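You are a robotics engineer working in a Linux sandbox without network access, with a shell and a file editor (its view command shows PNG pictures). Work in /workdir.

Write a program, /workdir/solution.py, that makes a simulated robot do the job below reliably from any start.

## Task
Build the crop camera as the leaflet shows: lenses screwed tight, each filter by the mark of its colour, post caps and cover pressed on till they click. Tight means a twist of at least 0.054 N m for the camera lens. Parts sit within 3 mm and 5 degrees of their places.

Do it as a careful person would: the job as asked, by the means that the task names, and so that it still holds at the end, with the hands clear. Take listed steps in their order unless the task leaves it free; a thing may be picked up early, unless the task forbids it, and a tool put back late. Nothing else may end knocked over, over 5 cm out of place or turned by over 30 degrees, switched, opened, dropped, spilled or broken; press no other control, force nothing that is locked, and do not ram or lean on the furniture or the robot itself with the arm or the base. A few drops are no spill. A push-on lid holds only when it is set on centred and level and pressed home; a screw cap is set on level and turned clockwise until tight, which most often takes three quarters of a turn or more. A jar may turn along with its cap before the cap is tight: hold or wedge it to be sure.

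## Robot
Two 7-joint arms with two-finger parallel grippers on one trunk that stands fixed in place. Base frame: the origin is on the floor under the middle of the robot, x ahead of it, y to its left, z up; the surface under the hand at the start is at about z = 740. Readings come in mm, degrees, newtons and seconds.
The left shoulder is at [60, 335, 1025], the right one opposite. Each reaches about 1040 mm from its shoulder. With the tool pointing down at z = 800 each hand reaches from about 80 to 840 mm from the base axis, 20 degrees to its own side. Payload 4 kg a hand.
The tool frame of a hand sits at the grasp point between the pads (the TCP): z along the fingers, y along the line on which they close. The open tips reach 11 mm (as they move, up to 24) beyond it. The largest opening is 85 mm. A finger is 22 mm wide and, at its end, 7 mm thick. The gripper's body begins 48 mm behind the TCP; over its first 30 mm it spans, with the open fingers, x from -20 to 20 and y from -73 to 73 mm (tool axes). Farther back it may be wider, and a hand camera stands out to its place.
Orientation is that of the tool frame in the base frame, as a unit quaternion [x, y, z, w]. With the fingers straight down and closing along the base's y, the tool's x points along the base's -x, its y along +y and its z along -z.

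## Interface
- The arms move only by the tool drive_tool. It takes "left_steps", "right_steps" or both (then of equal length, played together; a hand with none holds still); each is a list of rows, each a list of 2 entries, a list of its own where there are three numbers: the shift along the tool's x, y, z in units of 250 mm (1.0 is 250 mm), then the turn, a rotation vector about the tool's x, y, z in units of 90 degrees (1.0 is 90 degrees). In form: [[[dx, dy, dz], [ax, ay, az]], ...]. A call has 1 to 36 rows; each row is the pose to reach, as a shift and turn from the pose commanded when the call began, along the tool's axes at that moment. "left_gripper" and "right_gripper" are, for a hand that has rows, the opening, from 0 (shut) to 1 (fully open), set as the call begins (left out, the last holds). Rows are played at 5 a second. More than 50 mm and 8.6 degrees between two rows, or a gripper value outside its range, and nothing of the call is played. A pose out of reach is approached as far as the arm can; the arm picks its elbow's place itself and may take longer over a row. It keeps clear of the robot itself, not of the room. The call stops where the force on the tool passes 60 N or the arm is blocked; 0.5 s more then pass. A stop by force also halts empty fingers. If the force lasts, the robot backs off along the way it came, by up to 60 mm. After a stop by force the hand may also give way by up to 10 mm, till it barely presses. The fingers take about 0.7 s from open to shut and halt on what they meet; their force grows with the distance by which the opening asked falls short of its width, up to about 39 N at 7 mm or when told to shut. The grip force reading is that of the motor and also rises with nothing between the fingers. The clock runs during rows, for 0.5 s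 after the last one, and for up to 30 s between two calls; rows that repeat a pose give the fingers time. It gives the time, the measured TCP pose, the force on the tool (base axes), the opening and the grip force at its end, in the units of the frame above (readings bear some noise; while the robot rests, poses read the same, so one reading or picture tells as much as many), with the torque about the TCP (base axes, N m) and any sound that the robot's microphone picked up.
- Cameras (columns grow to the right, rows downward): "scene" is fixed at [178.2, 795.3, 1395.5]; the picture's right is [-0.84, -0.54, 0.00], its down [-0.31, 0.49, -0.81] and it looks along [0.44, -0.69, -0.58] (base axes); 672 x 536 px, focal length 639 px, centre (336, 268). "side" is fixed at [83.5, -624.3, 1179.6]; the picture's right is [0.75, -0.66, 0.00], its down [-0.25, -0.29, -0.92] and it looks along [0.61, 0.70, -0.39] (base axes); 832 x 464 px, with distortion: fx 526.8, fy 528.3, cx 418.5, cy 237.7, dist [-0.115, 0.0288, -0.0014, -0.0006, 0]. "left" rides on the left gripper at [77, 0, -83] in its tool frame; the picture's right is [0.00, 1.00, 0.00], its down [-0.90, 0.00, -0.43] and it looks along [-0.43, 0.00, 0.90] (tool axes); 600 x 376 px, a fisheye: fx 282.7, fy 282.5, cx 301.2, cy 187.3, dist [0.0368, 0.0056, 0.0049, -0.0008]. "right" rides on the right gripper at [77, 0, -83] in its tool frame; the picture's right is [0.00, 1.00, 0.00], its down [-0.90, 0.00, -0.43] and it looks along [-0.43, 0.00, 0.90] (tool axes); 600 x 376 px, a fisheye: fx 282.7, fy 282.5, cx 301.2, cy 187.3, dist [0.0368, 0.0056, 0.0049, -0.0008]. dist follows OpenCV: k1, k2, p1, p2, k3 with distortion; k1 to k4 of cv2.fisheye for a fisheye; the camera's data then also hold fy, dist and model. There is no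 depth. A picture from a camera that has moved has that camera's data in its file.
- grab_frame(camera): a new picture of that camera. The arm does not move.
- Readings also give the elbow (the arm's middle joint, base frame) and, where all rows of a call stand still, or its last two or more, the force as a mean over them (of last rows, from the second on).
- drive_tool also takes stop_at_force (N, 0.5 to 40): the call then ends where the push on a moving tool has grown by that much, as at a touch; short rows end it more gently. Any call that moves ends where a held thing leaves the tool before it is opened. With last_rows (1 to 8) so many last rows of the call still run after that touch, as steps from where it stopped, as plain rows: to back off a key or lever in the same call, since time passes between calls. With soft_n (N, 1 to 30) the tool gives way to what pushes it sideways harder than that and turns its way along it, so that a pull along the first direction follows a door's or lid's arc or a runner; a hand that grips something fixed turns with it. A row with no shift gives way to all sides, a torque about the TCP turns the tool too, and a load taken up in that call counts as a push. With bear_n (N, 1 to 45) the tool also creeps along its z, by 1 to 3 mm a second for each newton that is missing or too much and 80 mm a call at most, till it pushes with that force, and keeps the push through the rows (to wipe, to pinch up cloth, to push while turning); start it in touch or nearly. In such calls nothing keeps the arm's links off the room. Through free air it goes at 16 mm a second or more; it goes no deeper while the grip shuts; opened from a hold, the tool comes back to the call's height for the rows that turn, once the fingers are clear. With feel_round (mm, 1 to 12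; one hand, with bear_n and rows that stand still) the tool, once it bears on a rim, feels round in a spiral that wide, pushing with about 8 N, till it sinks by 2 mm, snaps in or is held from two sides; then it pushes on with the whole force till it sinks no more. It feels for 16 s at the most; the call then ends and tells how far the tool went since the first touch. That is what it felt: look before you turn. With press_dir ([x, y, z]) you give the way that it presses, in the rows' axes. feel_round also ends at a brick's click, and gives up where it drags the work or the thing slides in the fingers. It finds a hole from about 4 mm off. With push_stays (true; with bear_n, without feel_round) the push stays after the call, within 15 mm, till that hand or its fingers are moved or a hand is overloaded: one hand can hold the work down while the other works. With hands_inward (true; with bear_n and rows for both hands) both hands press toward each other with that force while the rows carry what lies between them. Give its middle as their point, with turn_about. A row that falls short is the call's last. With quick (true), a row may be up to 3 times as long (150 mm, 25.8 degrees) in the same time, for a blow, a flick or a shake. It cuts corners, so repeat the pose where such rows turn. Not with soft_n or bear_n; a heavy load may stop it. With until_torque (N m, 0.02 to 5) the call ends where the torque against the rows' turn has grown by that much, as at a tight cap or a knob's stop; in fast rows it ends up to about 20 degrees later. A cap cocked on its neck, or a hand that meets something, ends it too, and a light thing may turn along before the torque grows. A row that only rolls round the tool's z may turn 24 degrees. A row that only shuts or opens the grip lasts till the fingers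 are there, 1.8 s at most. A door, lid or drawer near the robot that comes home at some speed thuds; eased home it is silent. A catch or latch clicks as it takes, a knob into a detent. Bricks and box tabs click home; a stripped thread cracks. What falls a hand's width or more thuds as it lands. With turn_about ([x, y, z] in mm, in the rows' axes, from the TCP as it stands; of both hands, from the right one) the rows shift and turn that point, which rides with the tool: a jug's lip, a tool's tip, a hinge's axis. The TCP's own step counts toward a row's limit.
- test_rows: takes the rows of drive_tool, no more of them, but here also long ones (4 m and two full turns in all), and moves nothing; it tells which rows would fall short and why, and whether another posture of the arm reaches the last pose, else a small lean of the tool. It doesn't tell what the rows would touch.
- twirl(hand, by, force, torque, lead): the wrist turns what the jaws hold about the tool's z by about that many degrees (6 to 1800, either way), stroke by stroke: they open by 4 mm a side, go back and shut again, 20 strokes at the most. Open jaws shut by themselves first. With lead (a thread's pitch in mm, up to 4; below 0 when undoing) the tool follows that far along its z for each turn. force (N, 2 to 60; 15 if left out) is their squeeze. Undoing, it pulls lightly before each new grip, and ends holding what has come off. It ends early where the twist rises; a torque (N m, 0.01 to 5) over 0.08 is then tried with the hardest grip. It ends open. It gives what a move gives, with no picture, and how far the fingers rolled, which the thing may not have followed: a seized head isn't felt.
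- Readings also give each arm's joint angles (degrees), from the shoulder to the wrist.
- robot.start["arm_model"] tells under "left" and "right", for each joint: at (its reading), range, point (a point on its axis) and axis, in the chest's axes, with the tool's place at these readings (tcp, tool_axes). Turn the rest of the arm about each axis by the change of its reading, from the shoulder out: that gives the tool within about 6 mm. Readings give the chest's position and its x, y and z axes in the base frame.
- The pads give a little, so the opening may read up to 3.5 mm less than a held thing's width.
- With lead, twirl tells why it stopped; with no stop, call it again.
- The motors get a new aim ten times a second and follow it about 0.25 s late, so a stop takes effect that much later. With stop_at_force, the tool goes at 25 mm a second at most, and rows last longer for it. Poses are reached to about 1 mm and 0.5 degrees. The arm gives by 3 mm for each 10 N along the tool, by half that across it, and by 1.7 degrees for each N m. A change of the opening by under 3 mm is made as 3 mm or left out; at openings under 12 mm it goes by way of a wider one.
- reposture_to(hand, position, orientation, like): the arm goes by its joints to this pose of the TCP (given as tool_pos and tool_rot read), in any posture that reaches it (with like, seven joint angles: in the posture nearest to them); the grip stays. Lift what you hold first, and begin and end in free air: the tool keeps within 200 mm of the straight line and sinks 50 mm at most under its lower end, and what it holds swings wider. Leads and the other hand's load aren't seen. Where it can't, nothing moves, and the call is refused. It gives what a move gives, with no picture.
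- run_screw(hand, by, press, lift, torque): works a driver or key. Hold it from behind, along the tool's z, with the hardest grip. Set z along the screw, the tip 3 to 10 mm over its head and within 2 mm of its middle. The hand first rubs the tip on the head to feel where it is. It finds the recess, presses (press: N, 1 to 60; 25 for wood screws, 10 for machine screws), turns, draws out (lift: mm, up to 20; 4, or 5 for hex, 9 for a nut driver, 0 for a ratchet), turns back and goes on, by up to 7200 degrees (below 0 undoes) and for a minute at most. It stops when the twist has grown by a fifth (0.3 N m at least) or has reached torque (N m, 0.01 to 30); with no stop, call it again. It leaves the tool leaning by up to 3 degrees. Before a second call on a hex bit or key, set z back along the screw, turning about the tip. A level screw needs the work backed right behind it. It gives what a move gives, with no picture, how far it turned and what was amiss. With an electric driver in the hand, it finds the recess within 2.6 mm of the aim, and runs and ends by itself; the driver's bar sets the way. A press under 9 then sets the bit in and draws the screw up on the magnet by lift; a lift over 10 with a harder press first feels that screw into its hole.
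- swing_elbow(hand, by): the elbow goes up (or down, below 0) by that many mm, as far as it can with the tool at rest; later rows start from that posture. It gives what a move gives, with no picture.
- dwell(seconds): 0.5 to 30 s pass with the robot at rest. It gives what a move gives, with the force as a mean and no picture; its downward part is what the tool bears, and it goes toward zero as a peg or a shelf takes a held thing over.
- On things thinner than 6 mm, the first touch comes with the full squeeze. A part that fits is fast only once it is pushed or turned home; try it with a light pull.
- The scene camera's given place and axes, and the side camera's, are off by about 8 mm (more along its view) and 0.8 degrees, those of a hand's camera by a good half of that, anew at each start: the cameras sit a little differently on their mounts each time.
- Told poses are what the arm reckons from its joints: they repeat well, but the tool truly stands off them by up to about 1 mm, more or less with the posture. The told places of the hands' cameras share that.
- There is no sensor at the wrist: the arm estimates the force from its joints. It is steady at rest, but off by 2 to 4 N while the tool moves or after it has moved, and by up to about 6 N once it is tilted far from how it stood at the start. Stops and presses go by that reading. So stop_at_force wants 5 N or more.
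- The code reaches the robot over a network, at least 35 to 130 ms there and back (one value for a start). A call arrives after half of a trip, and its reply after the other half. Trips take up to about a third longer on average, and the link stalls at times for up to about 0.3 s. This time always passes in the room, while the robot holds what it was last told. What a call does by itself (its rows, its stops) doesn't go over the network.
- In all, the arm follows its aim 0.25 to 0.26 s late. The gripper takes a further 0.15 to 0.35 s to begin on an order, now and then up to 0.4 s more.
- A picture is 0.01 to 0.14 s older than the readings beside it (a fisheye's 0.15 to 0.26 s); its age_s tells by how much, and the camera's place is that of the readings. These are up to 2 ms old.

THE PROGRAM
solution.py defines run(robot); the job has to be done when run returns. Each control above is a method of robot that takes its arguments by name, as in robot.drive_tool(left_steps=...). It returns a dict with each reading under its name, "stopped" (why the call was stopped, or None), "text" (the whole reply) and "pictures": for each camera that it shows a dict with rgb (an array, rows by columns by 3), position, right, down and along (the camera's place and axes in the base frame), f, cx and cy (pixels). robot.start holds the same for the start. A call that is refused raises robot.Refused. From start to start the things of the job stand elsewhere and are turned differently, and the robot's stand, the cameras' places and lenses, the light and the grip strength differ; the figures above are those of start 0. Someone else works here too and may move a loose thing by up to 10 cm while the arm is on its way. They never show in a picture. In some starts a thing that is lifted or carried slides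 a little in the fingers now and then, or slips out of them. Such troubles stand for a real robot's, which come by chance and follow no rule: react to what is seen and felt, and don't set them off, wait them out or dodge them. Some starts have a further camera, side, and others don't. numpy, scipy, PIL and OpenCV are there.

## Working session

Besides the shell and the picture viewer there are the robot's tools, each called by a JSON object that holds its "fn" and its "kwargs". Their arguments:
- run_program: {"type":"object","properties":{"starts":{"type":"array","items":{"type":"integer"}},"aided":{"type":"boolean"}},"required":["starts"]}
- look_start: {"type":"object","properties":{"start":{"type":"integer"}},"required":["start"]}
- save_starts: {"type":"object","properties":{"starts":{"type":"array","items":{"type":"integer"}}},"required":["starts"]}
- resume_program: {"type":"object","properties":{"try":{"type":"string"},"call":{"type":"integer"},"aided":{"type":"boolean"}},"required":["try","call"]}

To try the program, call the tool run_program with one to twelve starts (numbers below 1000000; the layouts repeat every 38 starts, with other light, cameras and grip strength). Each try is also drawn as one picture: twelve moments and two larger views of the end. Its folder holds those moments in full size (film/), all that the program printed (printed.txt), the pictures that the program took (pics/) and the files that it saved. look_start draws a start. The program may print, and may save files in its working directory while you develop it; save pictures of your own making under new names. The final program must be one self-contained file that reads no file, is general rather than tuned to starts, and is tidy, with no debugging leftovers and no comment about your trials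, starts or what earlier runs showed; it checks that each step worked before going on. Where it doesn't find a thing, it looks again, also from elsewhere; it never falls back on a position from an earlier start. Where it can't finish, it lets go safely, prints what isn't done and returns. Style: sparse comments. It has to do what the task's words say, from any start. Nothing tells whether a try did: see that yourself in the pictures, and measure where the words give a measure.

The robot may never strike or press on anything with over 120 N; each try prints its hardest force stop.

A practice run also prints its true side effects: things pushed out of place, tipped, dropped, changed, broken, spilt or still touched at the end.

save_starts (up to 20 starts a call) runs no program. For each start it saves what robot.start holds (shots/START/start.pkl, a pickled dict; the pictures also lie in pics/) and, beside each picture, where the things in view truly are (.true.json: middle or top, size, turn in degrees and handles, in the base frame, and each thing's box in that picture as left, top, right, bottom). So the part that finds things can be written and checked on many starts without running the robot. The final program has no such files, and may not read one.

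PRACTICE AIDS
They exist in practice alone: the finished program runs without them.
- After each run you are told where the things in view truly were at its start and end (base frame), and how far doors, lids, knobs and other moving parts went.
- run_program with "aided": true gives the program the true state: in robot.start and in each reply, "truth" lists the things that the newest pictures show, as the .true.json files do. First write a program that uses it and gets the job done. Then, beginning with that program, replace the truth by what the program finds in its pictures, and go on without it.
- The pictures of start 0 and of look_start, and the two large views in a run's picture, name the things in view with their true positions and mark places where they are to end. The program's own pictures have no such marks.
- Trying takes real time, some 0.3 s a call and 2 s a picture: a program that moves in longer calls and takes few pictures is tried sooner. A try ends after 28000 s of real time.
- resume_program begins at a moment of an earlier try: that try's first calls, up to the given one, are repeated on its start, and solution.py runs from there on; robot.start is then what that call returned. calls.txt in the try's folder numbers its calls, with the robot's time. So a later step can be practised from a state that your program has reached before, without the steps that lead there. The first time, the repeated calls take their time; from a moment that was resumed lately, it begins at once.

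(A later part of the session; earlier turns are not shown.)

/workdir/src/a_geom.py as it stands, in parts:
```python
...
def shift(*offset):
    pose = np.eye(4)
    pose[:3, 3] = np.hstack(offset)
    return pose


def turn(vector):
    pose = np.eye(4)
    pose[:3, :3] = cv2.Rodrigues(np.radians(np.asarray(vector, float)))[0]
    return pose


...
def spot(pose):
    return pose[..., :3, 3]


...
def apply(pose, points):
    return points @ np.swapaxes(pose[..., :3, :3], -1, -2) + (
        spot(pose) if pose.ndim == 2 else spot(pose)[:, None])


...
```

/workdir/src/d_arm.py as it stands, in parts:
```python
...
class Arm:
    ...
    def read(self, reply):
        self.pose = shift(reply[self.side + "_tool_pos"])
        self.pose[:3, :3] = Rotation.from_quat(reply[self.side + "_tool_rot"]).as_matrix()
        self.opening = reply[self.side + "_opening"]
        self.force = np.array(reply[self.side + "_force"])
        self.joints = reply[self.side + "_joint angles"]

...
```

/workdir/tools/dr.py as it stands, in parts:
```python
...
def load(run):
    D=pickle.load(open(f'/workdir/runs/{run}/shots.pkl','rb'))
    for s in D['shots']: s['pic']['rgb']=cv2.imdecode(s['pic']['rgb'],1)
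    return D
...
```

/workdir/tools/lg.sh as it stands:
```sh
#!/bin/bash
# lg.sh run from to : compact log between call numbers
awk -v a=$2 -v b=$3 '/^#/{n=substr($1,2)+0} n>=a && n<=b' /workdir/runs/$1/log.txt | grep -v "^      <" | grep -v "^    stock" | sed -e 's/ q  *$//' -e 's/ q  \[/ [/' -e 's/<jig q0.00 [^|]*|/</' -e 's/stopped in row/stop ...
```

View /workdir/start0/pics/000_scene.png

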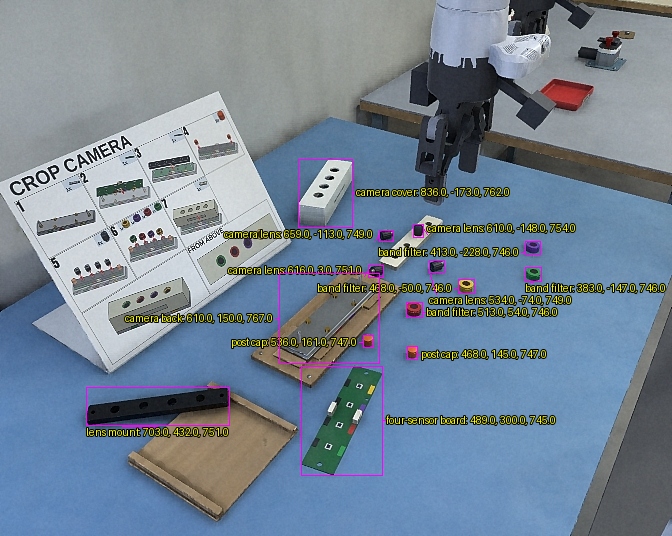

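```bash
cd /workdir && tail -3 runs/016_start0/log.txt | cut -c1-900; tail -1 runs/016_start4/log.txt | cut -c1-900; tail -1 runs/016_start6/log.txt | cut -c1-900; cat shots/0/pics/000_scene.true.json | head -c 1500; python3 - <<'E'
import pickle
s=pickle.load(open('/workdir/shots/0/start.pkl','rb'))
import json
print(json.dumps(s['arm_model'])[:3000])
print(s.keys())
E
```

```text
    TROUBLE no way to take the lens 
#328 656s r park/travel 8 [492.2,-372.1,977.6 yaw 165 tilt 6 roll -6] F -0,0,1 op 84.9 q -14,22,-6,93,175,-66,176 ['right hand out of reach, approached as far as the arm can: row 3 (row 3: joint 5, 7 at its end (1 is at the shoulder); short by 21.0 mm and 1.0 degrees)']
END sim 656 real 844 cpu 35 ['#78 TROUBLE the post cap does not go in with this grip', '#312 TROUBLE no way to take the lens', '#313 TROUBLE no way to take the lens', '#314 TROUBLE no way to take the lens', '#326 TROUBLE right arm: out of reach', '#326 TROUBLE no way to take the lens', '#326 TROUBLE no way to take the lens', '#326 TROUBLE no way to take the lens', '#327 TROUBLE right arm: out of reach', '#327 TROUBLE no way to take the lens']
END sim 651 real 747 cpu 52 ['#35 TROUBLE the board does not go in with this grip', '#95 TROUBLE the post cap does not go in with this grip', '#106 TROUBLE the post cap is not where it was', '#117 TROUBLE the post cap does not go in with this grip', '#258 TROUBLE the lens is not where it was', '#264 TROUBLE the lens is not where it was', '#268 TROUBLE the lens has moved', '#299 TROUBLE right arm: stopped in row 6 (right hand): the arm was blocked (upper arm on something outside); the commanded pose is now the measured one', '#317 TROUBLE the lens does not go in with this grip', '#344 UNSURE', '#351 TROUBLE right arm: out of reach', '#352 TROUBLE right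 arm: out of reach', '#353 TROUBLE right arm: out of reach']
END sim 482 real 631 cpu 35 ['#58 TROUBLE left arm: stopped in row 3 (left hand): the held thing left the tool; the commanded pose is now the measured one', '#102 TROUBLE the post cap does not go in with this grip', '#118 TROUBLE the post cap does not go in with this grip', '#136 TROUBLE left arm: stopped in row 9 (left hand): the held thing left the tool; the commanded pose is now the measured one', '#166 TROUBLE the post cap does not go in with this grip', '#225 UNSURE', '#241 TROUBLE the post cap does not click', '#256 TROUBLE the post cap does not click', '#271 TROUBLE the post cap does not click']
{"time_s": 0.0, "things": [{"name": "four-sensor board", "centre": [489.0, 300.0, 745.0], "size": [188.0, 44.0, 11.0], "yaw": -79.0, "tilt": 0, "foot_top_z": [740.0, 751.0], "box": [301, 366, 382, 475]}, {"name": "lens mount", "centre": [703.0, 432.0, 751.0], "size": [188.0, 26.0, 10.0], "yaw": -140.0, "tilt": 5, "foot_top_z": [740.0, 763.0], "box": [86, 387, 229, 425]}, {"name": "band filter", "centre": [383.0, -147.0, 746.0], "size": [25.0, 25.0, 12.0], "yaw": -127.0, "tilt": 0, "foot_top_z": [740.0, 752.0], "box": [525, 267, 541, 281]}, {"name": "band filter", "centre": [513.0, 54.0, 746.0], "size": [25.0, 25.0, 12.0], "yaw": 7.0, "tilt": 0, "foot_top_z": [740.0, 752.0], "box": [406, 302, 422, 317]}, {"name": "band filter", "centre": [413.0, -228.0, 746.0], "size": [25.0, 25.0, 12.0], "yaw": -161.0, "tilt": 0, "foot_top_z": [740.0, 752.0], "box": [525, 241, 540, 254]}, {"name": "band filter", "centre": [468.0, -50.0, 746.0], "size": [25.0, 25.0, 12.0], "yaw": -84.0, "tilt": 0, "foot_top_z": [740.0, 752.0], "box": [458, 279, 474, 293]}, {"name": "camera lens", "centre": [616.0, 3.0, 751.0], "size": [18.0, 18.0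, 23.0], "yaw": -66.0, "tilt": 103, "foot_top_z": [738.0, 764.0], "box": [368, 265, 383, 277]}, {"name": "camera lens", "centre": [659.0, -113.0, 749.0], "size": [18.0, 18.0, 23.0], "yaw": -122.0, "tilt": 90, "foot_top_z": [740.0, 758.0], "box": [379, 230, 393, 241]}, {"name": "camera lens", "centre": [610.0, -148.0, 754.0], "size": [18.0, 18.0, 23.0], "yaw": -90.0, "t{"left": {"at": [-1.48, 14.98, -32.0, 88.43, 8.06, 78.92, 148.83], "range": [[-175.0, 175.0], [-126.0, 126.0], [-175.0, 175.0], [2.0, 145.0], [-175.0, 175.0], [-117.0, 117.0], [-175.0, 175.0]], "point": [[60.0, 330.0, -128.4], [59.9, 335.4, 0.0], [114.1, 343.1, 203.2], [165.3, 339.1, 407.3], [337.2, 227.6, 368.0], [426.0, 173.7, 347.6], [425.9, 173.6, 180.2]], "axis": [[0.0, 0.0, -1.0], [-0.0258, 0.9997, 0.0], [0.2585, 0.0067, 0.966], [0.4898, 0.861, -0.137], [0.8394, -0.5082, -0.1927], [0.518, 0.8554, 0.0006], [-0.0001, 0.0008, -1.0]], "slides": [false, false, false, false, false, false, false], "tcp": [425.9, 173.8, 38.1], "tool_axes": [[-1.0, 0.0006, 0.0001], [0.0006, 1.0, 0.0008], [-0.0001, 0.0008, -1.0]]}, "right": {"at": [-22.82, 30.11, -60.91, 79.47, 26.1, 85.28, 143.21], "range": [[-175.0, 175.0], [-126.0, 126.0], [-175.0, 175.0], [2.0, 145.0], [-175.0, 175.0], [-117.0, 117.0], [-175.0, 175.0]], "point": [[60.0, -330.0, -128.4], [57.9, -335.0, 0.0], [152.7, -381.8, 182.0], [246.8, -418.0, 366.8], [410.0, -289.0, 352.5], [494.5, -225.7, 343.9], [494.5, -225.6, 176.4]], "axis": [[0.0, 0.0, 1.0], [0.3878, 0.9217, 0.0], [-0.4624, 0.1946, -0.8651], [-0.5082, 0.7413, 0.4384], [-0.7988, -0.596, 0.0818], [-0.598, 0.8015, 0.0], [-0.0005, -0.0003, 1.0]], "slides": [false, false, false, false, false, false, false], "tcp": [494.6, -225.5, 34.4], "tool_axes": [[-1.0, 0.0011, -0.0005], [0.0011, 1.0, 0.0003], [0.0005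, 0.0003, -1.0]]}}
dict_keys(['stopped', 'text', 'time', 'left_tool_pos', 'left_tool_rot', 'left_force', 'left_torque', 'left_opening', 'left_finger_force', 'left_joint angles', 'left_elbow', 'right_tool_pos', 'right_tool_rot', 'right_force', 'right_torque', 'right_opening', 'right_finger_force', 'right_joint angles', 'right_elbow', 'chest position', 'chest axes', 'pictures', 'arm_model'])
```

View /workdir/runs/016_start0/film.png

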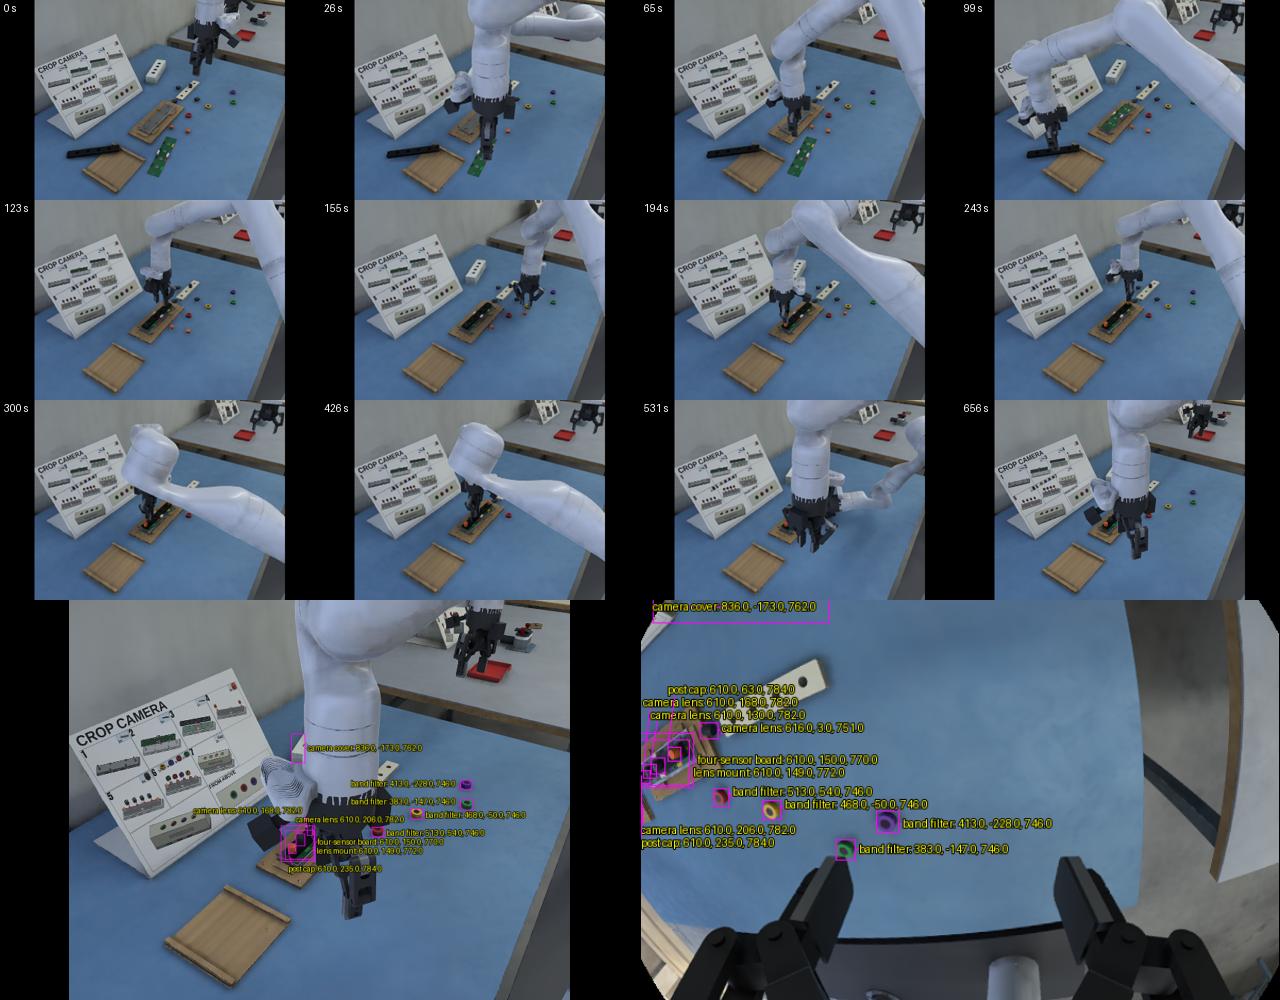

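```bash
cd /workdir && cat tools/truths.py; python3 - <<'E'
import json,glob,numpy as np
for s in range(38):
    T={}
    for f in glob.glob(f'/workdir/shots/{s}/pics/*.true.json'):
        for t in json.load(open(f))['things']:
            T[(t['name'],tuple(t['centre']))]=t
    out=[]
    for nm,ab in (('camera back','B'),('four-sensor board','b'),('lens mount','m'),('camera cover','C'),('camera lens','L'),('post cap','c'),('band filter','f')):
        ts=[t for (n,_),t in T.items() if n==nm]
        if ab in 'BbmC':
            out.append(ab+' '.join('%d,%d y%d t%d'%(t['centre'][0],t['centre'][1],t['yaw'],t['tilt']) for t in ts))
        elif ab=='L':
            out.append('L'+' '.join('%d,%d:%d'%(t['centre'][0],t['centre'][1],t['tilt']) for t in ts))
        else:
            out.append(ab+' '.join('%d'%(t['tilt']) for t in ts))
    print(s,' | '.join(out))
E
```

```text
import json,glob,pickle
for s in range(38):
    T={}
    for c in ['scene','left','right','side']:
        try: d=json.load(open(f'shots/{s}/pics/000_{c}.true.json'))
        except: continue
        for t in d['things']: T[(t['name'],tuple(t['centre']))]=t
    st=pickle.load(open(f'shots/{s}/start.pkl','rb'))
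    print('==',s,list(st['pictures']),st['left_tool_pos'],st['right_tool_pos'],st['chest position'])
    by={}
    for k in sorted(T):
        t=T[k]; by.setdefault(t['name'],[]).append('%d,%d,%d y%d t%d'%(*t['centre'],t['yaw'],t['tilt']))
    for n,v in by.items(): print('   ',n,T[[k for k in T if k[0]==n][0]]['size'],' | '.join(v))
0 B610,150 y-90 t0 | b489,300 y-79 t0 | m703,432 y-140 t5 | C836,-173 y107 t0 | L616,3:103 659,-113:90 610,-148:0 534,-74:90 | c0 0 | f0 0 0 0
1 B660,-50 y-90 t0 | b566,236 y39 t5 | m787,60 y-107 t0 | C788,-213 y-84 t0 | L716,-199:90 608,-248:90 719,-387:90 786,-413:90 | c0 0 | f0 0 0 0
2 B610,0 y-90 t0 | b343,200 y80 t0 | m617,264 y-84 t0 | C747,-329 y-71 t0 | L671,-169:90 578,-221:90 528,-338:90 651,-411:90 | c0 0 | f0 0 0 0
3 B710,50 y-90 t0 | b593,277 y-4 t5 | m813,282 y-131 t29 | C782,-237 y-96 t0 | L607,13:90 710,-202:0 710,-247:0 697,-339:90 | c0 0 | f0 0 0 0
4 B660,-50 y-90 t0 | b777,133 y81 t0 | m491,132 y129 t0 | C900,-358 y-3 t0 | L693,-285:90 627,-339:90 626,-380:90 755,-507:90 | c0 0 | f0 0 0 0
5 B660,100 y-90 t0 | b418,247 y89 t0 | m695,321 y135 t6 | C881,-154 y56 t0 | L491,-11:90 544,-38:90 660,-198:0 734,-222:90 | c0 0 | f0 0 0 0
6 B660,100 y-90 t0 | b773,282 y-83 t0 | m398,331 y-30 t0 | C783,-129 y-111 t0 | L660,-108:0 660,-153:0 625,-169:90 613,-287:90 | c0 0 | f0 0 0 0
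7 B710,100 y-90 t0 | b621,280 y-167 t10 | m779,405 y-76 t5 | C783,-139 y-82 t0 | L630,-114:90 710,-153:0 710,-198:0 705,-338:90 | c0 0 | f0 0 0 0
8 B660,100 y-90 t0 | b438,42 y-81 t0 | m644,327 y116 t5 | C804,-80 y113 t0 | L558,-12:90 707,-146:90 660,-197:0 812,-274:90 | c0 0 | f0 0 0 0
9 B610,0 y-90 t0 | b446,24 y-102 t0 | m452,292 y154 t1 | C770,-317 y131 t0 | L574,-212:90 551,-158:90 610,-298:0 618,-432:90 | c0 0 | f0 0 0 0
10 B660,0 y-90 t0 | b565,189 y151 t10 | m772,186 y-57 t2 | C803,-211 y-83 t0 | L628,-217:90 660,-253:0 579,-357:90 719,-394:90 | c0 0 | f0 0 0 0
11 B710,-50 y-90 t0 | b612,242 y180 t2 | m789,244 y-53 t5 | C840,-409 y-92 t0 | L740,-259:105 710,-303:0 710,-348:0 684,-443:90 | c0 0 | f0 0 0 0
12 B710,100 y-90 t0 | b579,300 y-153 t5 | m720,445 y98 t5 | C865,-134 y-104 t0 | L634,-99:90 710,-153:0 710,-198:0 651,-263:90 | c0 0 | f0 0 0 0
13 B610,150 y-90 t0 | b412,273 y91 t0 | m601,385 y9 t11 | C807,-165 y78 t0 | L606,-18:90 610,-103:0 576,-219:90 713,-201:90 | c0 0 | f0 0 0 0
14 B710,50 y-90 t0 | b503,178 y164 t0 | m792,242 y-31 t9 | C836,-324 y86 t0 | L742,-165:90 710,-202:0 675,-219:90 577,-307:90 | c0 0 | f0 0 0 0
15 B660,50 y-90 t0 | b559,366 y163 t2 | m774,384 y-86 t0 | C833,-254 y116 t0 | L660,-158:0 660,-203:0 660,-248:0 613,-319:90 | c0 0 | f0 0 0 0
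16 B610,150 y-90 t0 | b552,489 y72 t4 | m719,188 y-103 t0 | C721,-80 y-77 t0 | L602,-1:90 610,-103:0 557,-100:90 610,-193:0 | c0 0 | f0 0 0 0
17 B610,-50 y-90 t0 | b362,110 y151 t0 | m685,212 y-52 t3 | C698,-238 y-87 t0 | L555,-280:90 610,-303:0 578,-408:90 475,-358:90 | c0 0 | f0 0 0 0
18 B660,50 y-90 t0 | b636,390 y-115 t4 | m760,307 y-107 t0 | C849,-216 y-56 t0 | L631,-160:90 632,-200:90 583,-170:90 660,-293:0 | c0 0 | f0 0 0 0
19 B660,0 y-90 t0 | b641,339 y-102 t4 | m498,284 y59 t0 | C825,-304 y-64 t0 | L566,-65:90 660,-252:0 660,-297:0 616,-199:90 | c0 0 | f0 0 0 0
20 B610,0 y-90 t0 | b559,255 y-99 t3 | m681,382 y-58 t0 | C749,-341 y92 t0 | L571,-192:90 610,-253:0 610,-298:0 684,-238:90 | c0 0 | f0 0 0 0
21 B610,0 y-90 t0 | b686,374 y94 t21 | m391,210 y-71 t0 | C775,-292 y107 t0 | L706,-69:90 729,-145:90 578,-298:90 577,-358:90 | c0 0 | f0 0 0 0
22 B610,150 y-90 t0 | b670,412 y-171 t0 | m427,432 y-70 t0 | C785,-118 y73 t0 | L550,-33:90 610,-103:0 673,-192:90 543,-180:90 | c0 0 | f0 0 0 0
23 B610,100 y-90 t0 | b533,341 y76 t4 | m656,463 y-126 t8 | C879,-90 y24 t0 | L610,-108:0 610,-153:0 610,-198:0 658,-163:90 | c0 0 | f0 0 0 0
24 B660,0 y-90 t0 | b564,231 y-101 t20 | m789,165 y-68 t0 | C798,-191 y-92 t0 | L645,-146:90 660,-253:0 660,-298:0 729,-293:90 | c0 0 | f0 0 0 0
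25 B660,0 y-90 t0 | b515,301 y10 t1 | m730,369 y-2 t39 | C781,-314 y-59 t0 | L722,-175:90 660,-253:0 628,-297:90 660,-343:0 | c0 0 | f0 0 0 0
26 B610,100 y-90 t0 | b404,258 y-32 t0 | m811,445 y100 t0 | C707,-247 y87 t0 | L596,-54:90 610,-153:0 574,-218:90 575,-259:90 | c0 0 | f0 0 0 0
27 B610,50 y-90 t0 | b738,133 y-63 t0 | m445,174 y71 t0 | C719,-236 y73 t0 | L610,-158:0 610,-203:0 610,-248:0 508,-349:90 | c0 0 | f0 0 0 0
28 B610,50 y-90 t0 | b508,311 y-48 t5 | m757,275 y79 t0 | C773,-241 y103 t0 | L641,-146:90 642,-202:90 679,-260:90 581,-341:90 | c0 0 | f0 0 0 0
29 B660,100 y-90 t0 | b457,175 y127 t0 | m516,404 y-81 t0 | C775,-196 y-107 t0 | L627,-51:90 782,6:90 627,-209:90 660,-243:0 | c0 0 | f0 0 0 0
30 B610,50 y-90 t0 | b574,289 y93 t4 | m666,414 y96 t7 | C817,-195 y-80 t0 | L709,-20:90 581,-195:90 643,-279:90 646,-348:90 | c0 0 | f0 0 0 0
31 B660,-50 y-90 t0 | b696,224 y-167 t0 | m421,215 y159 t0 | C896,-304 y-116 t0 | L760,-166:90 660,-303:0 739,-248:90 764,-312:90 | c0 0 | f0 0 0 0
32 B710,0 y-90 t0 | b536,103 y81 t0 | m739,245 y-23 t21 | C824,-109 y-71 t0 | L668,-181:90 710,-253:0 710,-298:0 765,-311:90 | c0 0 | f0 0 0 0
33 B710,0 y-90 t0 | b741,350 y124 t5 | m685,153 y0 t0 | C911,-234 y159 t0 | L603,-171:90 710,-253:0 710,-298:0 710,-343:0 | c0 0 | f0 0 0 0
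34 B610,100 y-90 t0 | b515,378 y116 t4 | m732,320 y-73 t0 | C777,-169 y-138 t0 | L642,-96:90 561,-109:90 642,-213:90 548,-196:90 | c0 0 | f0 0 0 0
35 B710,0 y-90 t0 | b602,305 y-16 t2 | m620,64 y104 t21 | C816,-266 y-76 t0 | L693,-151:90 710,-253:0 710,-298:0 710,-343:0 | c0 0 | f0 0 0 0
36 B610,100 y-90 t0 | b562,301 y179 t24 | m676,436 y-157 t2 | C715,-144 y91 t0 | L609,-64:90 610,-152:0 610,-197:0 714,-285:90 | c0 0 | f0 0 0 0
37 B710,-50 y-90 t0 | b600,199 y-3 t2 | m817,215 y-127 t4 | C884,-274 y-124 t0 | L617,-254:90 710,-303:0 743,-339:90 710,-393:0 | c0 0 | f0 0 0 0
```

```bash
cd /workdir && tools/lg.sh 016_start4 240 356 210 | grep -v "hardest" | head -150
```

```text
#240 442s l take_lens/move 1 [659.7,6.9,821.2 yaw -109 tilt 0 roll 0] F -0,-1,1 op 22.8
#241 443s l take_lens/creep 4 [660.0,6.6,808.4 yaw -109 tilt 0 roll 0] F -0,-1,2 op 22.8
#242 444s l take_lens/grip 1 [659.9,6.6,809.5 yaw -109 tilt 0 roll 0] F -1,-1,0 op 17.9
#243 449s l attempt/spin 12 [659.6,6.5,808.8 yaw -4 tilt 0 roll 0] F -0,-1,2 op 17.9 q 15,72,-51,41,49,81,138 
#244 450s l attempt/grip 1 [659.7,6.4,808.8 yaw -4 tilt 0 roll 0] F -1,-1,1 op 22.8
#245 451s l attempt/move 1 [659.5,6.6,820.0 yaw -4 tilt 0 roll 0] F -2,-2,-1 op 22.8
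#246 454s l attempt/spin 6 [659.9,6.6,819.9 yaw 131 tilt 0 roll 0] F -1,0,-1 op 22.8 q 40,67,42,42,-39,80,35 
#247 454s l take_lens/move 1 [659.7,6.5,820.7 yaw 131 tilt 0 roll 0] F -1,1,-1 op 22.8
#248 456s l take_lens/creep 4 [660.1,6.8,807.6 yaw 131 tilt 0 roll 0] F -1,-1,0 op 22.8
#249 469s l persist/attempt 0 [658.9,7.8,808.6 yaw 112 tilt 0 roll -0] F -2,0,-0 op 26.5 ['fingers rolled: 42.0', 'strokes: 2', 'stopped: the twist at the wrist rose to the torque asked for']
#250 470s l attempt/move 1 [659.2,8.3,822.4 yaw 111 tilt 0 roll -0] F -1,2,-1 op 26.5
    plan 0 inf None None 
    plan 0 inf None None 
    plan 0 7.40 right [703.9,-280.6,768.5 yaw -158 tilt 15 roll 0] 
    plan 5 11.66 right [619.7,-383.7,770.6 yaw -37 tilt 16 roll 16] 
    plan 5 4.11 right [755.5,-507.1,768.3 yaw 155 tilt 8 roll 0] 
    plan 5 5.25 right [698.9,-282.6,768.5 yaw -158 tilt 0 roll 0] 
#251 475s l park/travel 17 [380.9,450.0,999.7 yaw 160 tilt 0 roll 0] F -0,-2,-0 op 26.5 q 32,12,64,108,-12,67,56 
#252 480s r pick/travel 21 [689.2,-287.3,826.9 yaw -165 tilt 14 roll 2] F 1,1,-0 op 85.1 q -4,75,-53,29,52,101,-4 
#253 481s r pick/travel 3 [704.0,-279.7,819.1 yaw -158 tilt 15 roll 0] F 0,-0,-1 op 85.1 q 2,80,-52,14,53,106,10 
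    update <lens q0.31 691.6,-286.5,748.8 t90 y-159 | ERR -1.4,-1.5,-0.2 t90 y-159> S65
    plan 0 8.25 right [702.7,-282.3,768.4 yaw -159 tilt 15 roll 0] 
    plan 5 5.17 right [700.5,-283.1,769.9 yaw -159 tilt 0 roll 0] 
#255 483s r attempt/pick 5 [702.2,-281.7,791.2 yaw -159 tilt 15 roll -0] F -0,-0,1 op 85.1
    update <lens q0.25 691.4,-285.7,748.9 t90 y-163 | ERR -1.6,-0.7,-0.1 t90 y-159> S66
#257 486s r look_at/travel 7 [634.5,-305.0,899.5 yaw -161 tilt 15 roll 0] F 1,1,-0 op 85.1 q -35,53,-68,88,57,60,-24 
    TROUBLE the lens is not where it was 
    plan 0 inf None None 
    plan 0 inf None None 
    plan 0 6.97 right [704.2,-280.9,768.4 yaw -158 tilt 15 roll 0] 
    plan 5 11.16 right [619.7,-383.7,770.6 yaw -37 tilt 16 roll 16] 
    plan 5 3.61 right [755.5,-507.1,768.3 yaw 155 tilt 8 roll 0] 
    plan 5 4.75 right [699.2,-282.9,769.9 yaw -158 tilt 0 roll 0] 
#259 490s r pick/travel 6 [704.5,-280.4,818.3 yaw -158 tilt 15 roll -0] F 1,1,-1 op 85.1 q 2,80,-53,14,54,106,9 
    update <lens q0.30 691.7,-286.8,748.8 t90 y-159 | ERR -1.3,-1.8,-0.2 t90 y-159> S68
    plan 0 8.23 right [702.8,-282.5,768.4 yaw -159 tilt 15 roll 0] 
    plan 5 5.17 right [700.6,-283.4,768.4 yaw -159 tilt 0 roll 0] 
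#261 492s r attempt/pick 5 [703.5,-282.3,790.0 yaw -159 tilt 15 roll -0] F 2,0,-0 op 85.1
    update <lens q0.26 691.7,-286.7,748.9 t90 y-159 | ERR -1.3,-1.7,-0.1 t90 y-159> S69
#263 494s r look_at/travel 7 [636.2,-305.9,898.7 yaw -161 tilt 15 roll 0] F 0,1,-1 op 85.1 q -35,53,-68,87,57,60,-23 
    TROUBLE the lens is not where it was 
    plan 0 inf None None 
    plan 0 inf None None 
    plan 0 inf None None 
    plan 5 11.16 right [619.7,-383.7,770.6 yaw -37 tilt 16 roll 16] 
    plan 5 3.61 right [755.5,-507.1,768.3 yaw 155 tilt 8 roll 0] 
    plan 5 7.23 right [699.5,-278.5,769.7 yaw -158 tilt 0 roll 0] 
#265 498s r pick/travel 9 [754.7,-507.7,817.3 yaw 155 tilt 8 roll -0] F 1,1,0 op 85.1 q -28,71,-52,43,53,74,-31 
    update <lens q0.54 754.4,-507.5,748.8 t90 y156 | ERR -0.6,-0.5,-0.2 t90 y157> S71
    plan 0 inf None None 
    plan 5 3.61 right [755.1,-507.8,768.2 yaw 156 tilt 8 roll -0] 
#267 500s r attempt/pick 5 [754.4,-507.9,789.6 yaw 156 tilt 8 roll -0] F 0,2,-0 op 85.1
    update <lens q0.53 754.7,-507.6,749.4 t76 y157 | ERR -0.3,-0.6,0.4 t90 y157> S72
    TROUBLE the lens has moved 
#269 502s r recover/move 4 [754.5,-507.0,835.3 yaw 156 tilt 8 roll -0] F 0,-1,0 op 85.1
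#270 507s r look_around/travel 21 [578.0,-291.0,941.9 yaw -49 tilt 9 roll -5] F 2,1,-0 op 85.1 q -27,63,-83,68,56,99,90 
#271 508s r look_around/travel 6 [544.8,-249.8,962.6 yaw -20 tilt 12 roll -0] F 1,-0,0 op 85.1 q -25,64,-90,70,54,104,111 
#273 512s r look_around/travel 14 [582.1,-349.8,959.5 yaw -110 tilt 15 roll -0] F 1,1,-0 op 85.1 q -47,56,-81,81,46,76,40 
#275 516s r look_around/travel 15 [678.8,-244.9,955.7 yaw 160 tilt 20 roll -0] F -0,-0,0 op 85.1 q -11,43,-45,77,49,62,-63 
#277 519s r park/travel 12 [379.9,-449.7,1000.3 yaw 127 tilt 0 roll -0] F -0,2,0 op 85.1 q -68,15,-58,106,14,66,-48 
#278 523s l look_around/travel 21 [545.1,250.4,963.0 yaw 20 tilt 12 roll -0] F -2,-0,-1 op 85.1 q 16,37,19,72,-16,84,164 
#280 527s l look_around/travel 14 [581.9,350.1,960.1 yaw 110 tilt 15 roll 0] F -1,1,0 op 85.1 q 12,34,39,84,-38,73,104 
#282 531s l look_around/travel 15 [678.8,245.0,956.4 yaw -160 tilt 20 roll -0] F -2,-1,-2 op 85.1 q 46,48,67,79,-44,61,-0 
    update <cover q0.68 899.6,-357.5,763.2 t0 y177 | ERR -0.4,0.5,1.2 t0 y-3> S78
    update <rack q0.64 659.9,-324.8,750.4 t0 y90> S78
    update <tray q0.52 649.8,234.8,744.0 t0 y90> S78
    update <green filter q0.69 511.8,-319.2,745.7 t0 y45 | ERR -0.2,-0.2,-0.3 t0 y-63> S78
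    update <red filter q0.81 498.9,-161.5,745.8 t0 y35 | ERR -0.1,0.5,-0.2 t0 y-77> S78
    update <purple filter q0.79 674.1,-521.6,745.9 t0 y76 | ERR 0.1,-0.6,-0.1 t0 y-130> S78
    update <yellow filter q0.69 490.4,-210.6,745.8 t0 y142 | ERR -0.6,0.4,-0.2 t0 y-87> S78
    update <lens q0.57 626.0,-379.5,748.9 t90 y146 | ERR -0.0,0.5,-0.1 t90 y145> S78
    update <lens q0.59 754.9,-506.6,748.9 t90 y156 | ERR -0.1,0.4,-0.1 t90 y157> S78
    update <lens q0.47 693.1,-284.9,748.8 t90 y-158 | ERR 0.1,0.1,-0.2 t90 y-159> S78
    plan 0 inf None None 
    plan 0 inf None None 
    plan 0 7.45 right [704.1,-280.5,768.4 yaw -158 tilt 15 roll 0] 
    plan 5 12.23 right [625.2,-386.5,770.8 yaw -35 tilt 18 roll 16] 
    plan 5 4.10 right [755.6,-507.0,768.3 yaw 156 tilt 8 roll 0] 
    plan 5 5.25 right [699.1,-282.5,768.4 yaw -158 tilt 0 roll 0] 
#284 536s l park/travel 12 [379.4,449.4,999.0 yaw -127 tilt 0 roll 0] F -1,-2,-1 op 85.1 q 45,24,90,109,-26,72,0 
#285 539s r pick/travel 13 [703.9,-280.5,817.6 yaw -158 tilt 15 roll 0] F 1,1,-0 op 85.1 q 2,79,-46,14,48,106,10 
    update <lens q0.31 691.6,-285.5,748.9 t90 y-160 | ERR -1.4,-0.5,-0.1 t90 y-159> S79
    plan 0 8.30 right [702.7,-281.5,768.4 yaw -160 tilt 15 roll 0] 
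    plan 5 5.18 right [700.5,-282.3,768.4 yaw -160 tilt 0 roll 0] 
#287 541s r attempt/pick 5 [702.5,-281.5,790.0 yaw -160 tilt 15 roll -0] F 0,0,-0 op 85.1
    update <lens q0.32 691.6,-285.8,748.8 t90 y-160 | ERR -1.4,-0.8,-0.2 t90 y-159> S80
#289 544s r pick/move 5 [703.2,-281.8,790.5 yaw -160 tilt 15 roll -0] F -0,1,0 op 28.1
#290 546s r pick/creep 8 [703.0,-281.7,768.4 yaw -160 tilt 15 roll -0] F 2,1,0 op 28.1
#291 548s r pick/grip 1 [702.9,-281.6,768.6 yaw -160 tilt 15 roll -0] F 1,1,0 op 17.9
#292 550s r attempt/pick 8 [702.9,-281.9,818.4 yaw -160 tilt 15 roll -0] F 1,1,-1 op 17.9
    load <lens q0.46 693.3,-285.8,799.4 t83 y-161 | ERR 0.3,0.2,0.4 t90 y117> change 1.32,0.38,-1.18 S81
    goal 2.42 [643.4,-38.8,798.0 yaw -150 tilt 68 roll 1] 
#294 555s r line_up/travel 14 [644.1,-38.9,823.8 yaw -150 tilt 68 roll 1] F 3,1,-2 op 17.9 q -19,93,-72,119,173,69,-96 
    load <lens q0.35 659.5,-30.9,811.4 t0 y133 | ERR -0.5,-0.9,0.4 t7 y-151> change 0.09,0.03,-0.32 S82
    work 0.59 279 < ERR -1.2,-0.8,0.0 t0 y-90> 
    work 0.45 184 < ERR -1.1,-0.6,0.0 t0 y-90> 
#296 556s r line_up/move 4 [643.6,-39.3,807.3 yaw -149 tilt 68 roll 1] F 3,1,-2 op 17.9
    load <lens q0.29 659.0,-31.4,795.2 t0 y7 | ERR -1.0,-0.4,1.2 t7 y-151> change 0.12,-0.00,-0.20 S83
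    work 0.56 327 < ERR -1.1,-0.3,0.0 t0 y-90> 
    work 0.43 223 < ERR -1.1,-0.3,0.0 t0 y-90> 
#298 558s r line_up/move 3 [643.7,-39.2,804.6 yaw -150 tilt 68 roll 1] F 3,0,-2 op 17.9
    TROUBLE right arm: stop 6: the arm was blocked (upper arm on something outside); the commanded pose is now the measured one 
    goal 9.85 [458.9,-17.7,763.6 yaw -88 tilt 70 roll 3] 
    load <lens q0.41 460.2,-0.2,771.8 t2 y34 | ERR 0.2,-0.2,0.8 t5 y-87> change -0.07,0.08,-0.15 S84
    plan 0 inf None None 
    plan 0 inf None None 
    plan 0 0.26 right [459.5,-0.5,769.9 yaw -150 tilt 2 roll -0] 
    update <lens q0.58 461.8,-0.6,752.2 t2 y36 | ERR 0.8,0.4,1.2 t0 y-87> S85
    plan 0 0.26 right [461.2,-1.0,769.8 yaw -150 tilt 2 roll -0] 
    update <lens q0.60 461.5,-0.7,752.1 t2 y37 | ERR 0.5,0.3,1.1 t0 y-87> S86
    load <lens q0.47 461.9,-1.7,802.2 t2 y29 | ERR 0.9,0.3,0.2 t0 y-87> change -0.48,0.28,0.57 S87
    goal 0.11 [659.0,-30.9,803.2 yaw -141 tilt 0 roll -0] 
    load <lens q0.52 659.9,-31.4,811.6 t9 y-149 | ERR 0.9,-0.4,1.6 t2 y-78> change 0.69,0.16,-1.34 S88
    work 0.55 465 < ERR -0.7,-0.1,0.0 t0 y-90> 
    work 0.47 346 < ERR -0.8,-0.0,0.0 t0 y-90> 
    goal inf [662.4,-31.3,801.6 yaw 29 tilt 9 roll 2] 
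    TROUBLE the lens does not go in with this grip 
    goal 7.08 [459.4,0.1,768.7 yaw -140 tilt 0 roll 0] 
    load <lens q0.73 460.1,1.0,772.2 t9 y-150 | ERR 1.1,-0.0,1.2 t2 y-78> change -0.10,0.07,0.08 S89
    plan 0 inf None None 
    plan 0 inf None None 
    plan 0 1.02 right [461.1,1.5,773.1 yaw -150 tilt 2 roll 0] 
    update <lens q0.67 459.5,0.2,753.1 t10 y-150 | ERR 0.5,-0.8,2.1 t0 y-78> S90
    plan 0 1.01 right [460.4,0.8,773.1 yaw -150 tilt 2 roll 0] 
    update <lens q0.64 459.5,0.5,753.1 t10 y-150 | ERR 0.5,-0.5,2.1 t0 y-78> S91
    load <lens q0.62 459.4,1.0,803.0 t9 y-151 | ERR 1.4,-0.0,1.0 t0 y-78> change 0.25,0.38,0.11 S92
    goal 0.31 [657.4,-33.1,805.5 yaw -140 tilt 8 roll 0] 
    load <lens q0.46 659.1,-31.5,809.7 t0 y67 | ERR 0.1,0.5,1.7 t9 y-68> change -0.12,0.10,0.01 S93
    work 0.56 447 < ERR -0.8,0.2,0.0 t0 y-90> 
    work 0.50 334 < ERR -0.9,0.2,0.0 t0 y-90> 
    load <lens q0.42 659.1,-31.7,793.9 t0 y64 | ERR 0.1,0.3,0.9 t9 y-68> change -0.14,0.03,0.13 S94
    work 0.52 426 < ERR -0.6,-0.0,0.0 t0 y-90> 
    work 0.43 313 < ERR -0.7,-0.1,0.0 t0 y-90> 
    down 1.86 
    felt 1.77,1.69,0.76 
    work 0.51 531 < ERR -0.3,-0.3,0.0 t0 y-90> 
    work 0.47 380 < ERR -0.0,-0.1,0.0 t0 y-90> 
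    check <lens q0.25 659.0,-31.7,785.8 t0 y147 | ERR -1.0,-1.7,0.8 t0 y-64> -0.40,0.37,0.32 S95
    UNSURE 
    work 0.51 514 < ERR -0.9,0.5,0.0 t0 y-90> 
    work 0.46 371 < ERR -0.6,0.6,0.0 t0 y-90> 
#351 648s r attempt/spin 12 [659.3,-30.9,811.5 yaw -176 tilt 0 roll -0] F 1,-1,-0 op 17.7 q 48,81,91,48,96,-97,-175 ['right hand out of reach, approached as far as the arm can: row 6 (row 6: joint 7 at its end 
    TROUBLE right arm: out of reach 
#352 649s r recover/move 4 [658.3,-30.3,826.2 yaw -176 tilt 0 roll -0] F 2,1,-5 op 17.7 ['right hand out of reach, approached as far as the arm can: row 2 (row 2: joint 7 at its end (1 is at the shoulder); shor
    TROUBLE right arm: out of reach 
#353 650s r recover/move 4 [656.9,-29.3,838.7 yaw -175 tilt 0 roll 0] F 1,2,-4 op 17.7 ['right hand out of reach, approached as far as the arm can: row 2 (row 2: joint 7 at its end (1 is at the shoulder); short
    TROUBLE right arm: out of reach 
#354 651s r recover/move 4 [655.9,-28.7,850.5 yaw -175 tilt 0 roll 0] F 1,1,-5 op 17.7 ['right hand out of reach, approached as far as the arm can: row 2 (row 2: joint 7 at its end (1 is at the shoulder); short
END sim 651 real 747 cpu 52 ['#35 TROUBLE the board does not go in with this grip', '#95 TROUBLE the post cap does not go in with this grip', '#106 TROUBLE the post cap is not where it was', '#117 TROUBLE the p
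```

```bash
cd /workdir && head -c 1500 runs/016_start4/calls.txt; echo; grep -E "travel|spin" runs/016_start4/log.txt | sed -n '60,140p' | sed -e 's/F .*op [0-9.]* //' | cut -c1-130 | tail -32; grep -E "tilt [3-8][0-9]" runs/016_start0/log.txt | grep travel | cut -c1-150
```

```text
1 2.0 s drive_tool
2 2.1 s grab_frame
3 5.5 s drive_tool
4 5.5 s grab_frame
5 9.2 s drive_tool
6 9.2 s grab_frame
7 12.0 s drive_tool
8 14.0 s drive_tool
9 14.1 s grab_frame
10 17.5 s drive_tool
11 17.6 s grab_frame
12 21.2 s drive_tool
13 21.3 s grab_frame
14 25.5 s drive_tool
15 25.6 s grab_frame
16 29.6 s drive_tool
17 29.7 s grab_frame
18 33.7 s drive_tool
19 33.7 s grab_frame
20 37.8 s drive_tool
21 42.1 s drive_tool
22 42.1 s grab_frame
23 46.2 s drive_tool
24 46.2 s grab_frame
25 50.3 s drive_tool
26 50.3 s grab_frame
27 64.7 s drive_tool
28 64.8 s grab_frame
29 66.6 s drive_tool
30 66.7 s grab_frame
31 69.1 s drive_tool
32 71.3 s drive_tool
33 72.4 s drive_tool
34 74.6 s drive_tool
35 74.6 s grab_frame
36 76.1 s drive_tool
37 79.5 s drive_tool
38 79.6 s grab_frame
39 80.4 s drive_tool
40 82.7 s drive_tool
41 84.3 s drive_tool
42 85.9 s drive_tool
43 89.7 s drive_tool
44 93.2 s drive_tool
45 93.3 s grab_frame
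46 95.1 s drive_tool
47 95.2 s grab_frame
48 97.4 s drive_tool
49 99.6 s drive_tool
50 101.2 s drive_tool
51 103.4 s drive_tool
52 103.4 s grab_frame
53 106.9 s drive_tool
54 107.0 s grab_frame
55 108.5 s drive_tool
56 108.5 s grab_frame
57 109.8 s drive_tool
58 113.8 s drive_tool
59 115.0 s drive_tool
60 116.5 s drive_tool
61 118.7 s drive_tool
62 118.7 s grab_frame
63 120.3 s drive_tool
64 120.4 s grab_frame
65 124.8 s drive_tool
66 129.4 s drive_tool
67 130.8 s drive_tool
68 130.9 s grab_frame
69 133.4 s drive_tool
70 133.4 s grab_frame
71 136.1 s drive_tool
72
#246 454s l attempt/spin 6 [659.9,6.6,819.9 yaw 131 tilt 0 roll 0] q 40,67,42,42,-39,80,35 
#251 475s l park/travel 17 [380.9,450.0,999.7 yaw 160 tilt 0 roll 0] q 32,12,64,108,-12,67,56 
#252 480s r pick/travel 21 [689.2,-287.3,826.9 yaw -165 tilt 14 roll 2] q -4,75,-53,29,52,101,-4 
#253 481s r pick/travel 3 [704.0,-279.7,819.1 yaw -158 tilt 15 roll 0] q 2,80,-52,14,53,106,10 
#257 486s r look_at/travel 7 [634.5,-305.0,899.5 yaw -161 tilt 15 roll 0] q -35,53,-68,88,57,60,-24 
#259 490s r pick/travel 6 [704.5,-280.4,818.3 yaw -158 tilt 15 roll -0] q 2,80,-53,14,54,106,9 
#263 494s r look_at/travel 7 [636.2,-305.9,898.7 yaw -161 tilt 15 roll 0] q -35,53,-68,87,57,60,-23 
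#265 498s r pick/travel 9 [754.7,-507.7,817.3 yaw 155 tilt 8 roll -0] q -28,71,-52,43,53,74,-31 
#270 507s r look_around/travel 21 [578.0,-291.0,941.9 yaw -49 tilt 9 roll -5] q -27,63,-83,68,56,99,90 
#271 508s r look_around/travel 6 [544.8,-249.8,962.6 yaw -20 tilt 12 roll -0] q -25,64,-90,70,54,104,111 
#273 512s r look_around/travel 14 [582.1,-349.8,959.5 yaw -110 tilt 15 roll -0] q -47,56,-81,81,46,76,40 
#275 516s r look_around/travel 15 [678.8,-244.9,955.7 yaw 160 tilt 20 roll -0] q -11,43,-45,77,49,62,-63 
#277 519s r park/travel 12 [379.9,-449.7,1000.3 yaw 127 tilt 0 roll -0] q -68,15,-58,106,14,66,-48 
#278 523s l look_around/travel 21 [545.1,250.4,963.0 yaw 20 tilt 12 roll -0] q 16,37,19,72,-16,84,164 
#280 527s l look_around/travel 14 [581.9,350.1,960.1 yaw 110 tilt 15 roll 0] q 12,34,39,84,-38,73,104 
#282 531s l look_around/travel 15 [678.8,245.0,956.4 yaw -160 tilt 20 roll -0] q 46,48,67,79,-44,61,-0 
#284 536s l park/travel 12 [379.4,449.4,999.0 yaw -127 tilt 0 roll 0] q 45,24,90,109,-26,72,0 
#285 539s r pick/travel 13 [703.9,-280.5,817.6 yaw -158 tilt 15 roll 0] q 2,79,-46,14,48,106,10 
#294 555s r line_up/travel 14 [644.1,-38.9,823.8 yaw -150 tilt 68 roll 1] q -19,93,-72,119,173,69,-96 
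#301 566s r put_down/travel 15 [459.0,-17.7,783.7 yaw -88 tilt 70 roll 3] q -33,85,-54,112,130,-16,-23 ['hardest press of base, tr
#307 577s r pick/travel 14 [459.8,-0.5,820.0 yaw -150 tilt 3 roll -0] q 66,47,45,94,140,-54,-157 ['hardest press of base, trunk or
#316 591s r line_up/travel 9 [659.3,-31.3,828.0 yaw -140 tilt 0 roll 0] q 40,65,43,46,141,-79,-150 ['hardest press of base, trunk 
#319 595s r put_down/travel 9 [459.6,1.2,788.6 yaw -141 tilt 0 roll 0] q 64,51,42,91,140,-54,-149 ['hardest press of base, trunk o
#325 604s r pick/travel 4 [461.0,1.8,823.0 yaw -150 tilt 1 roll 0] q 66,50,47,88,141,-61,-159 ['hardest press of base, trunk or ar
#334 617s r line_up/travel 9 [657.2,-32.4,829.7 yaw -140 tilt 8 roll -0] q 43,59,42,62,138,-65,-143 ['hardest press of base, trunk
#345 640s r attempt/travel 14 [659.5,-31.7,841.2 yaw -53 tilt 0 roll -0] q 36,62,31,45,153,-78,-68 ['hardest press of base, trunk 
#351 648s r attempt/spin 12 [659.3,-30.9,811.5 yaw -176 tilt 0 roll -0] q 48,81,91,48,96,-97,-175 ['right hand out of reach, appro
#207 382s l line_up/travel 15 [594.1,163.5,821.6 yaw -160 tilt 75 roll 0] F 0,-3,3 op 17.9 q 91,90,66,120,-34,-12,-66 
#264 512s r line_up/travel 16 [592.0,123.0,822.5 yaw -150 tilt 75 roll 0] F 3,1,1 op 17.9 q 67,66,27,112,-17,-61,-22 
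```

```bash
cd /workdir && grep -E "^#(299|300|301) " runs/016_start4/log.txt | cut -c1-700; cat > tools/k1.py <<'E'
exec(open('/workdir/tools/dv.py').read())
S=pickle.load(open('/workdir/shots/0/start.pkl','rb'))
def fk(side,q,S=S):
    m=S['arm_model'][side];T=np.eye(4);P=[];A=[]
    for a0,p,ax,qi in zip(m['at'],m['point'],m['axis'],q):
        P.append(apply(T,np.array(p)));A.append(T[:3,:3]@ax)
        T=T@shift(p)@turn(np.array(ax)*(qi-a0))@shift(-np.array(p))
    tool=shift(m['tcp']);tool[:3,:3]=np.array(m['tool_axes']).T
    c=shift(S['chest position'])
    return c@T@tool,apply(c,np.array(P)),np.array(A)
if __name__=='__main__':
  for side,q in (('right',[-19,93,-72,119,173,69,-96]),('right',[-33,85,-54,112,130,-16,-23]),('left',[91,90,66,120,-34,-12,-66]),('left',[67,66,27,112,-17,-61,-22])):
    T,P,A=fk(side,q);print(spot(T),T[:3,2]);print(P[[1,3,5]])
E
python3 tools/k1.py
```

```text
#299 560s r set_in/creep 7 [652.2,-44.2,814.2 yaw -148 tilt 70 roll 3] F 2,1,-3 op 17.9 q  ['the right upper arm leant on something, up to 65 N', 'hardest press of base, trunk or arm so far: 64 N', 'stops so far: 1', 'stopped in row 6 (right hand): the arm was blocked (upper arm on something outside)']
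#300 562s r recover/move 4 [650.6,-41.4,859.5 yaw -148 tilt 70 roll 3] F 3,0,-2 op 17.9 q  ['hardest press of base, trunk or arm so far: 64 N', 'stops so far: 1']
#301 566s r put_down/travel 15 [459.0,-17.7,783.7 yaw -88 tilt 70 roll 3] F 3,0,-4 op 17.9 q -33,85,-54,112,130,-16,-23 ['hardest press of base, trunk or arm so far: 64 N', 'stops so far: 1']
[642.53 -36.59 821.29] [ 0.81  0.45 -0.38]
[[  58.24 -335.13 1024.9 ]
 [ 454.45 -476.16 1008.93]
 [ 392.2  -176.25  938.01]]
[455.66 -18.98 779.89] [ 0.02  0.93 -0.36]
[[  57.05 -334.55 1024.9 ]
 [ 406.83 -564.79 1066.7 ]
 [ 450.76 -307.84  890.92]]
[590.88 162.02 817.67] [ 0.91  0.32 -0.27]
[[  65.4   329.87 1024.9 ]
 [  61.69  -90.85 1019.1 ]
 [ 310.52   61.97  902.43]]
[ 589.1  -123.14  820.9 ] [ 0.83 -0.49 -0.27]
[[  64.99  332.07 1024.9 ]
 [ 216.17  -22.54 1193.43]
 [ 332.37   27.58  905.55]]
```

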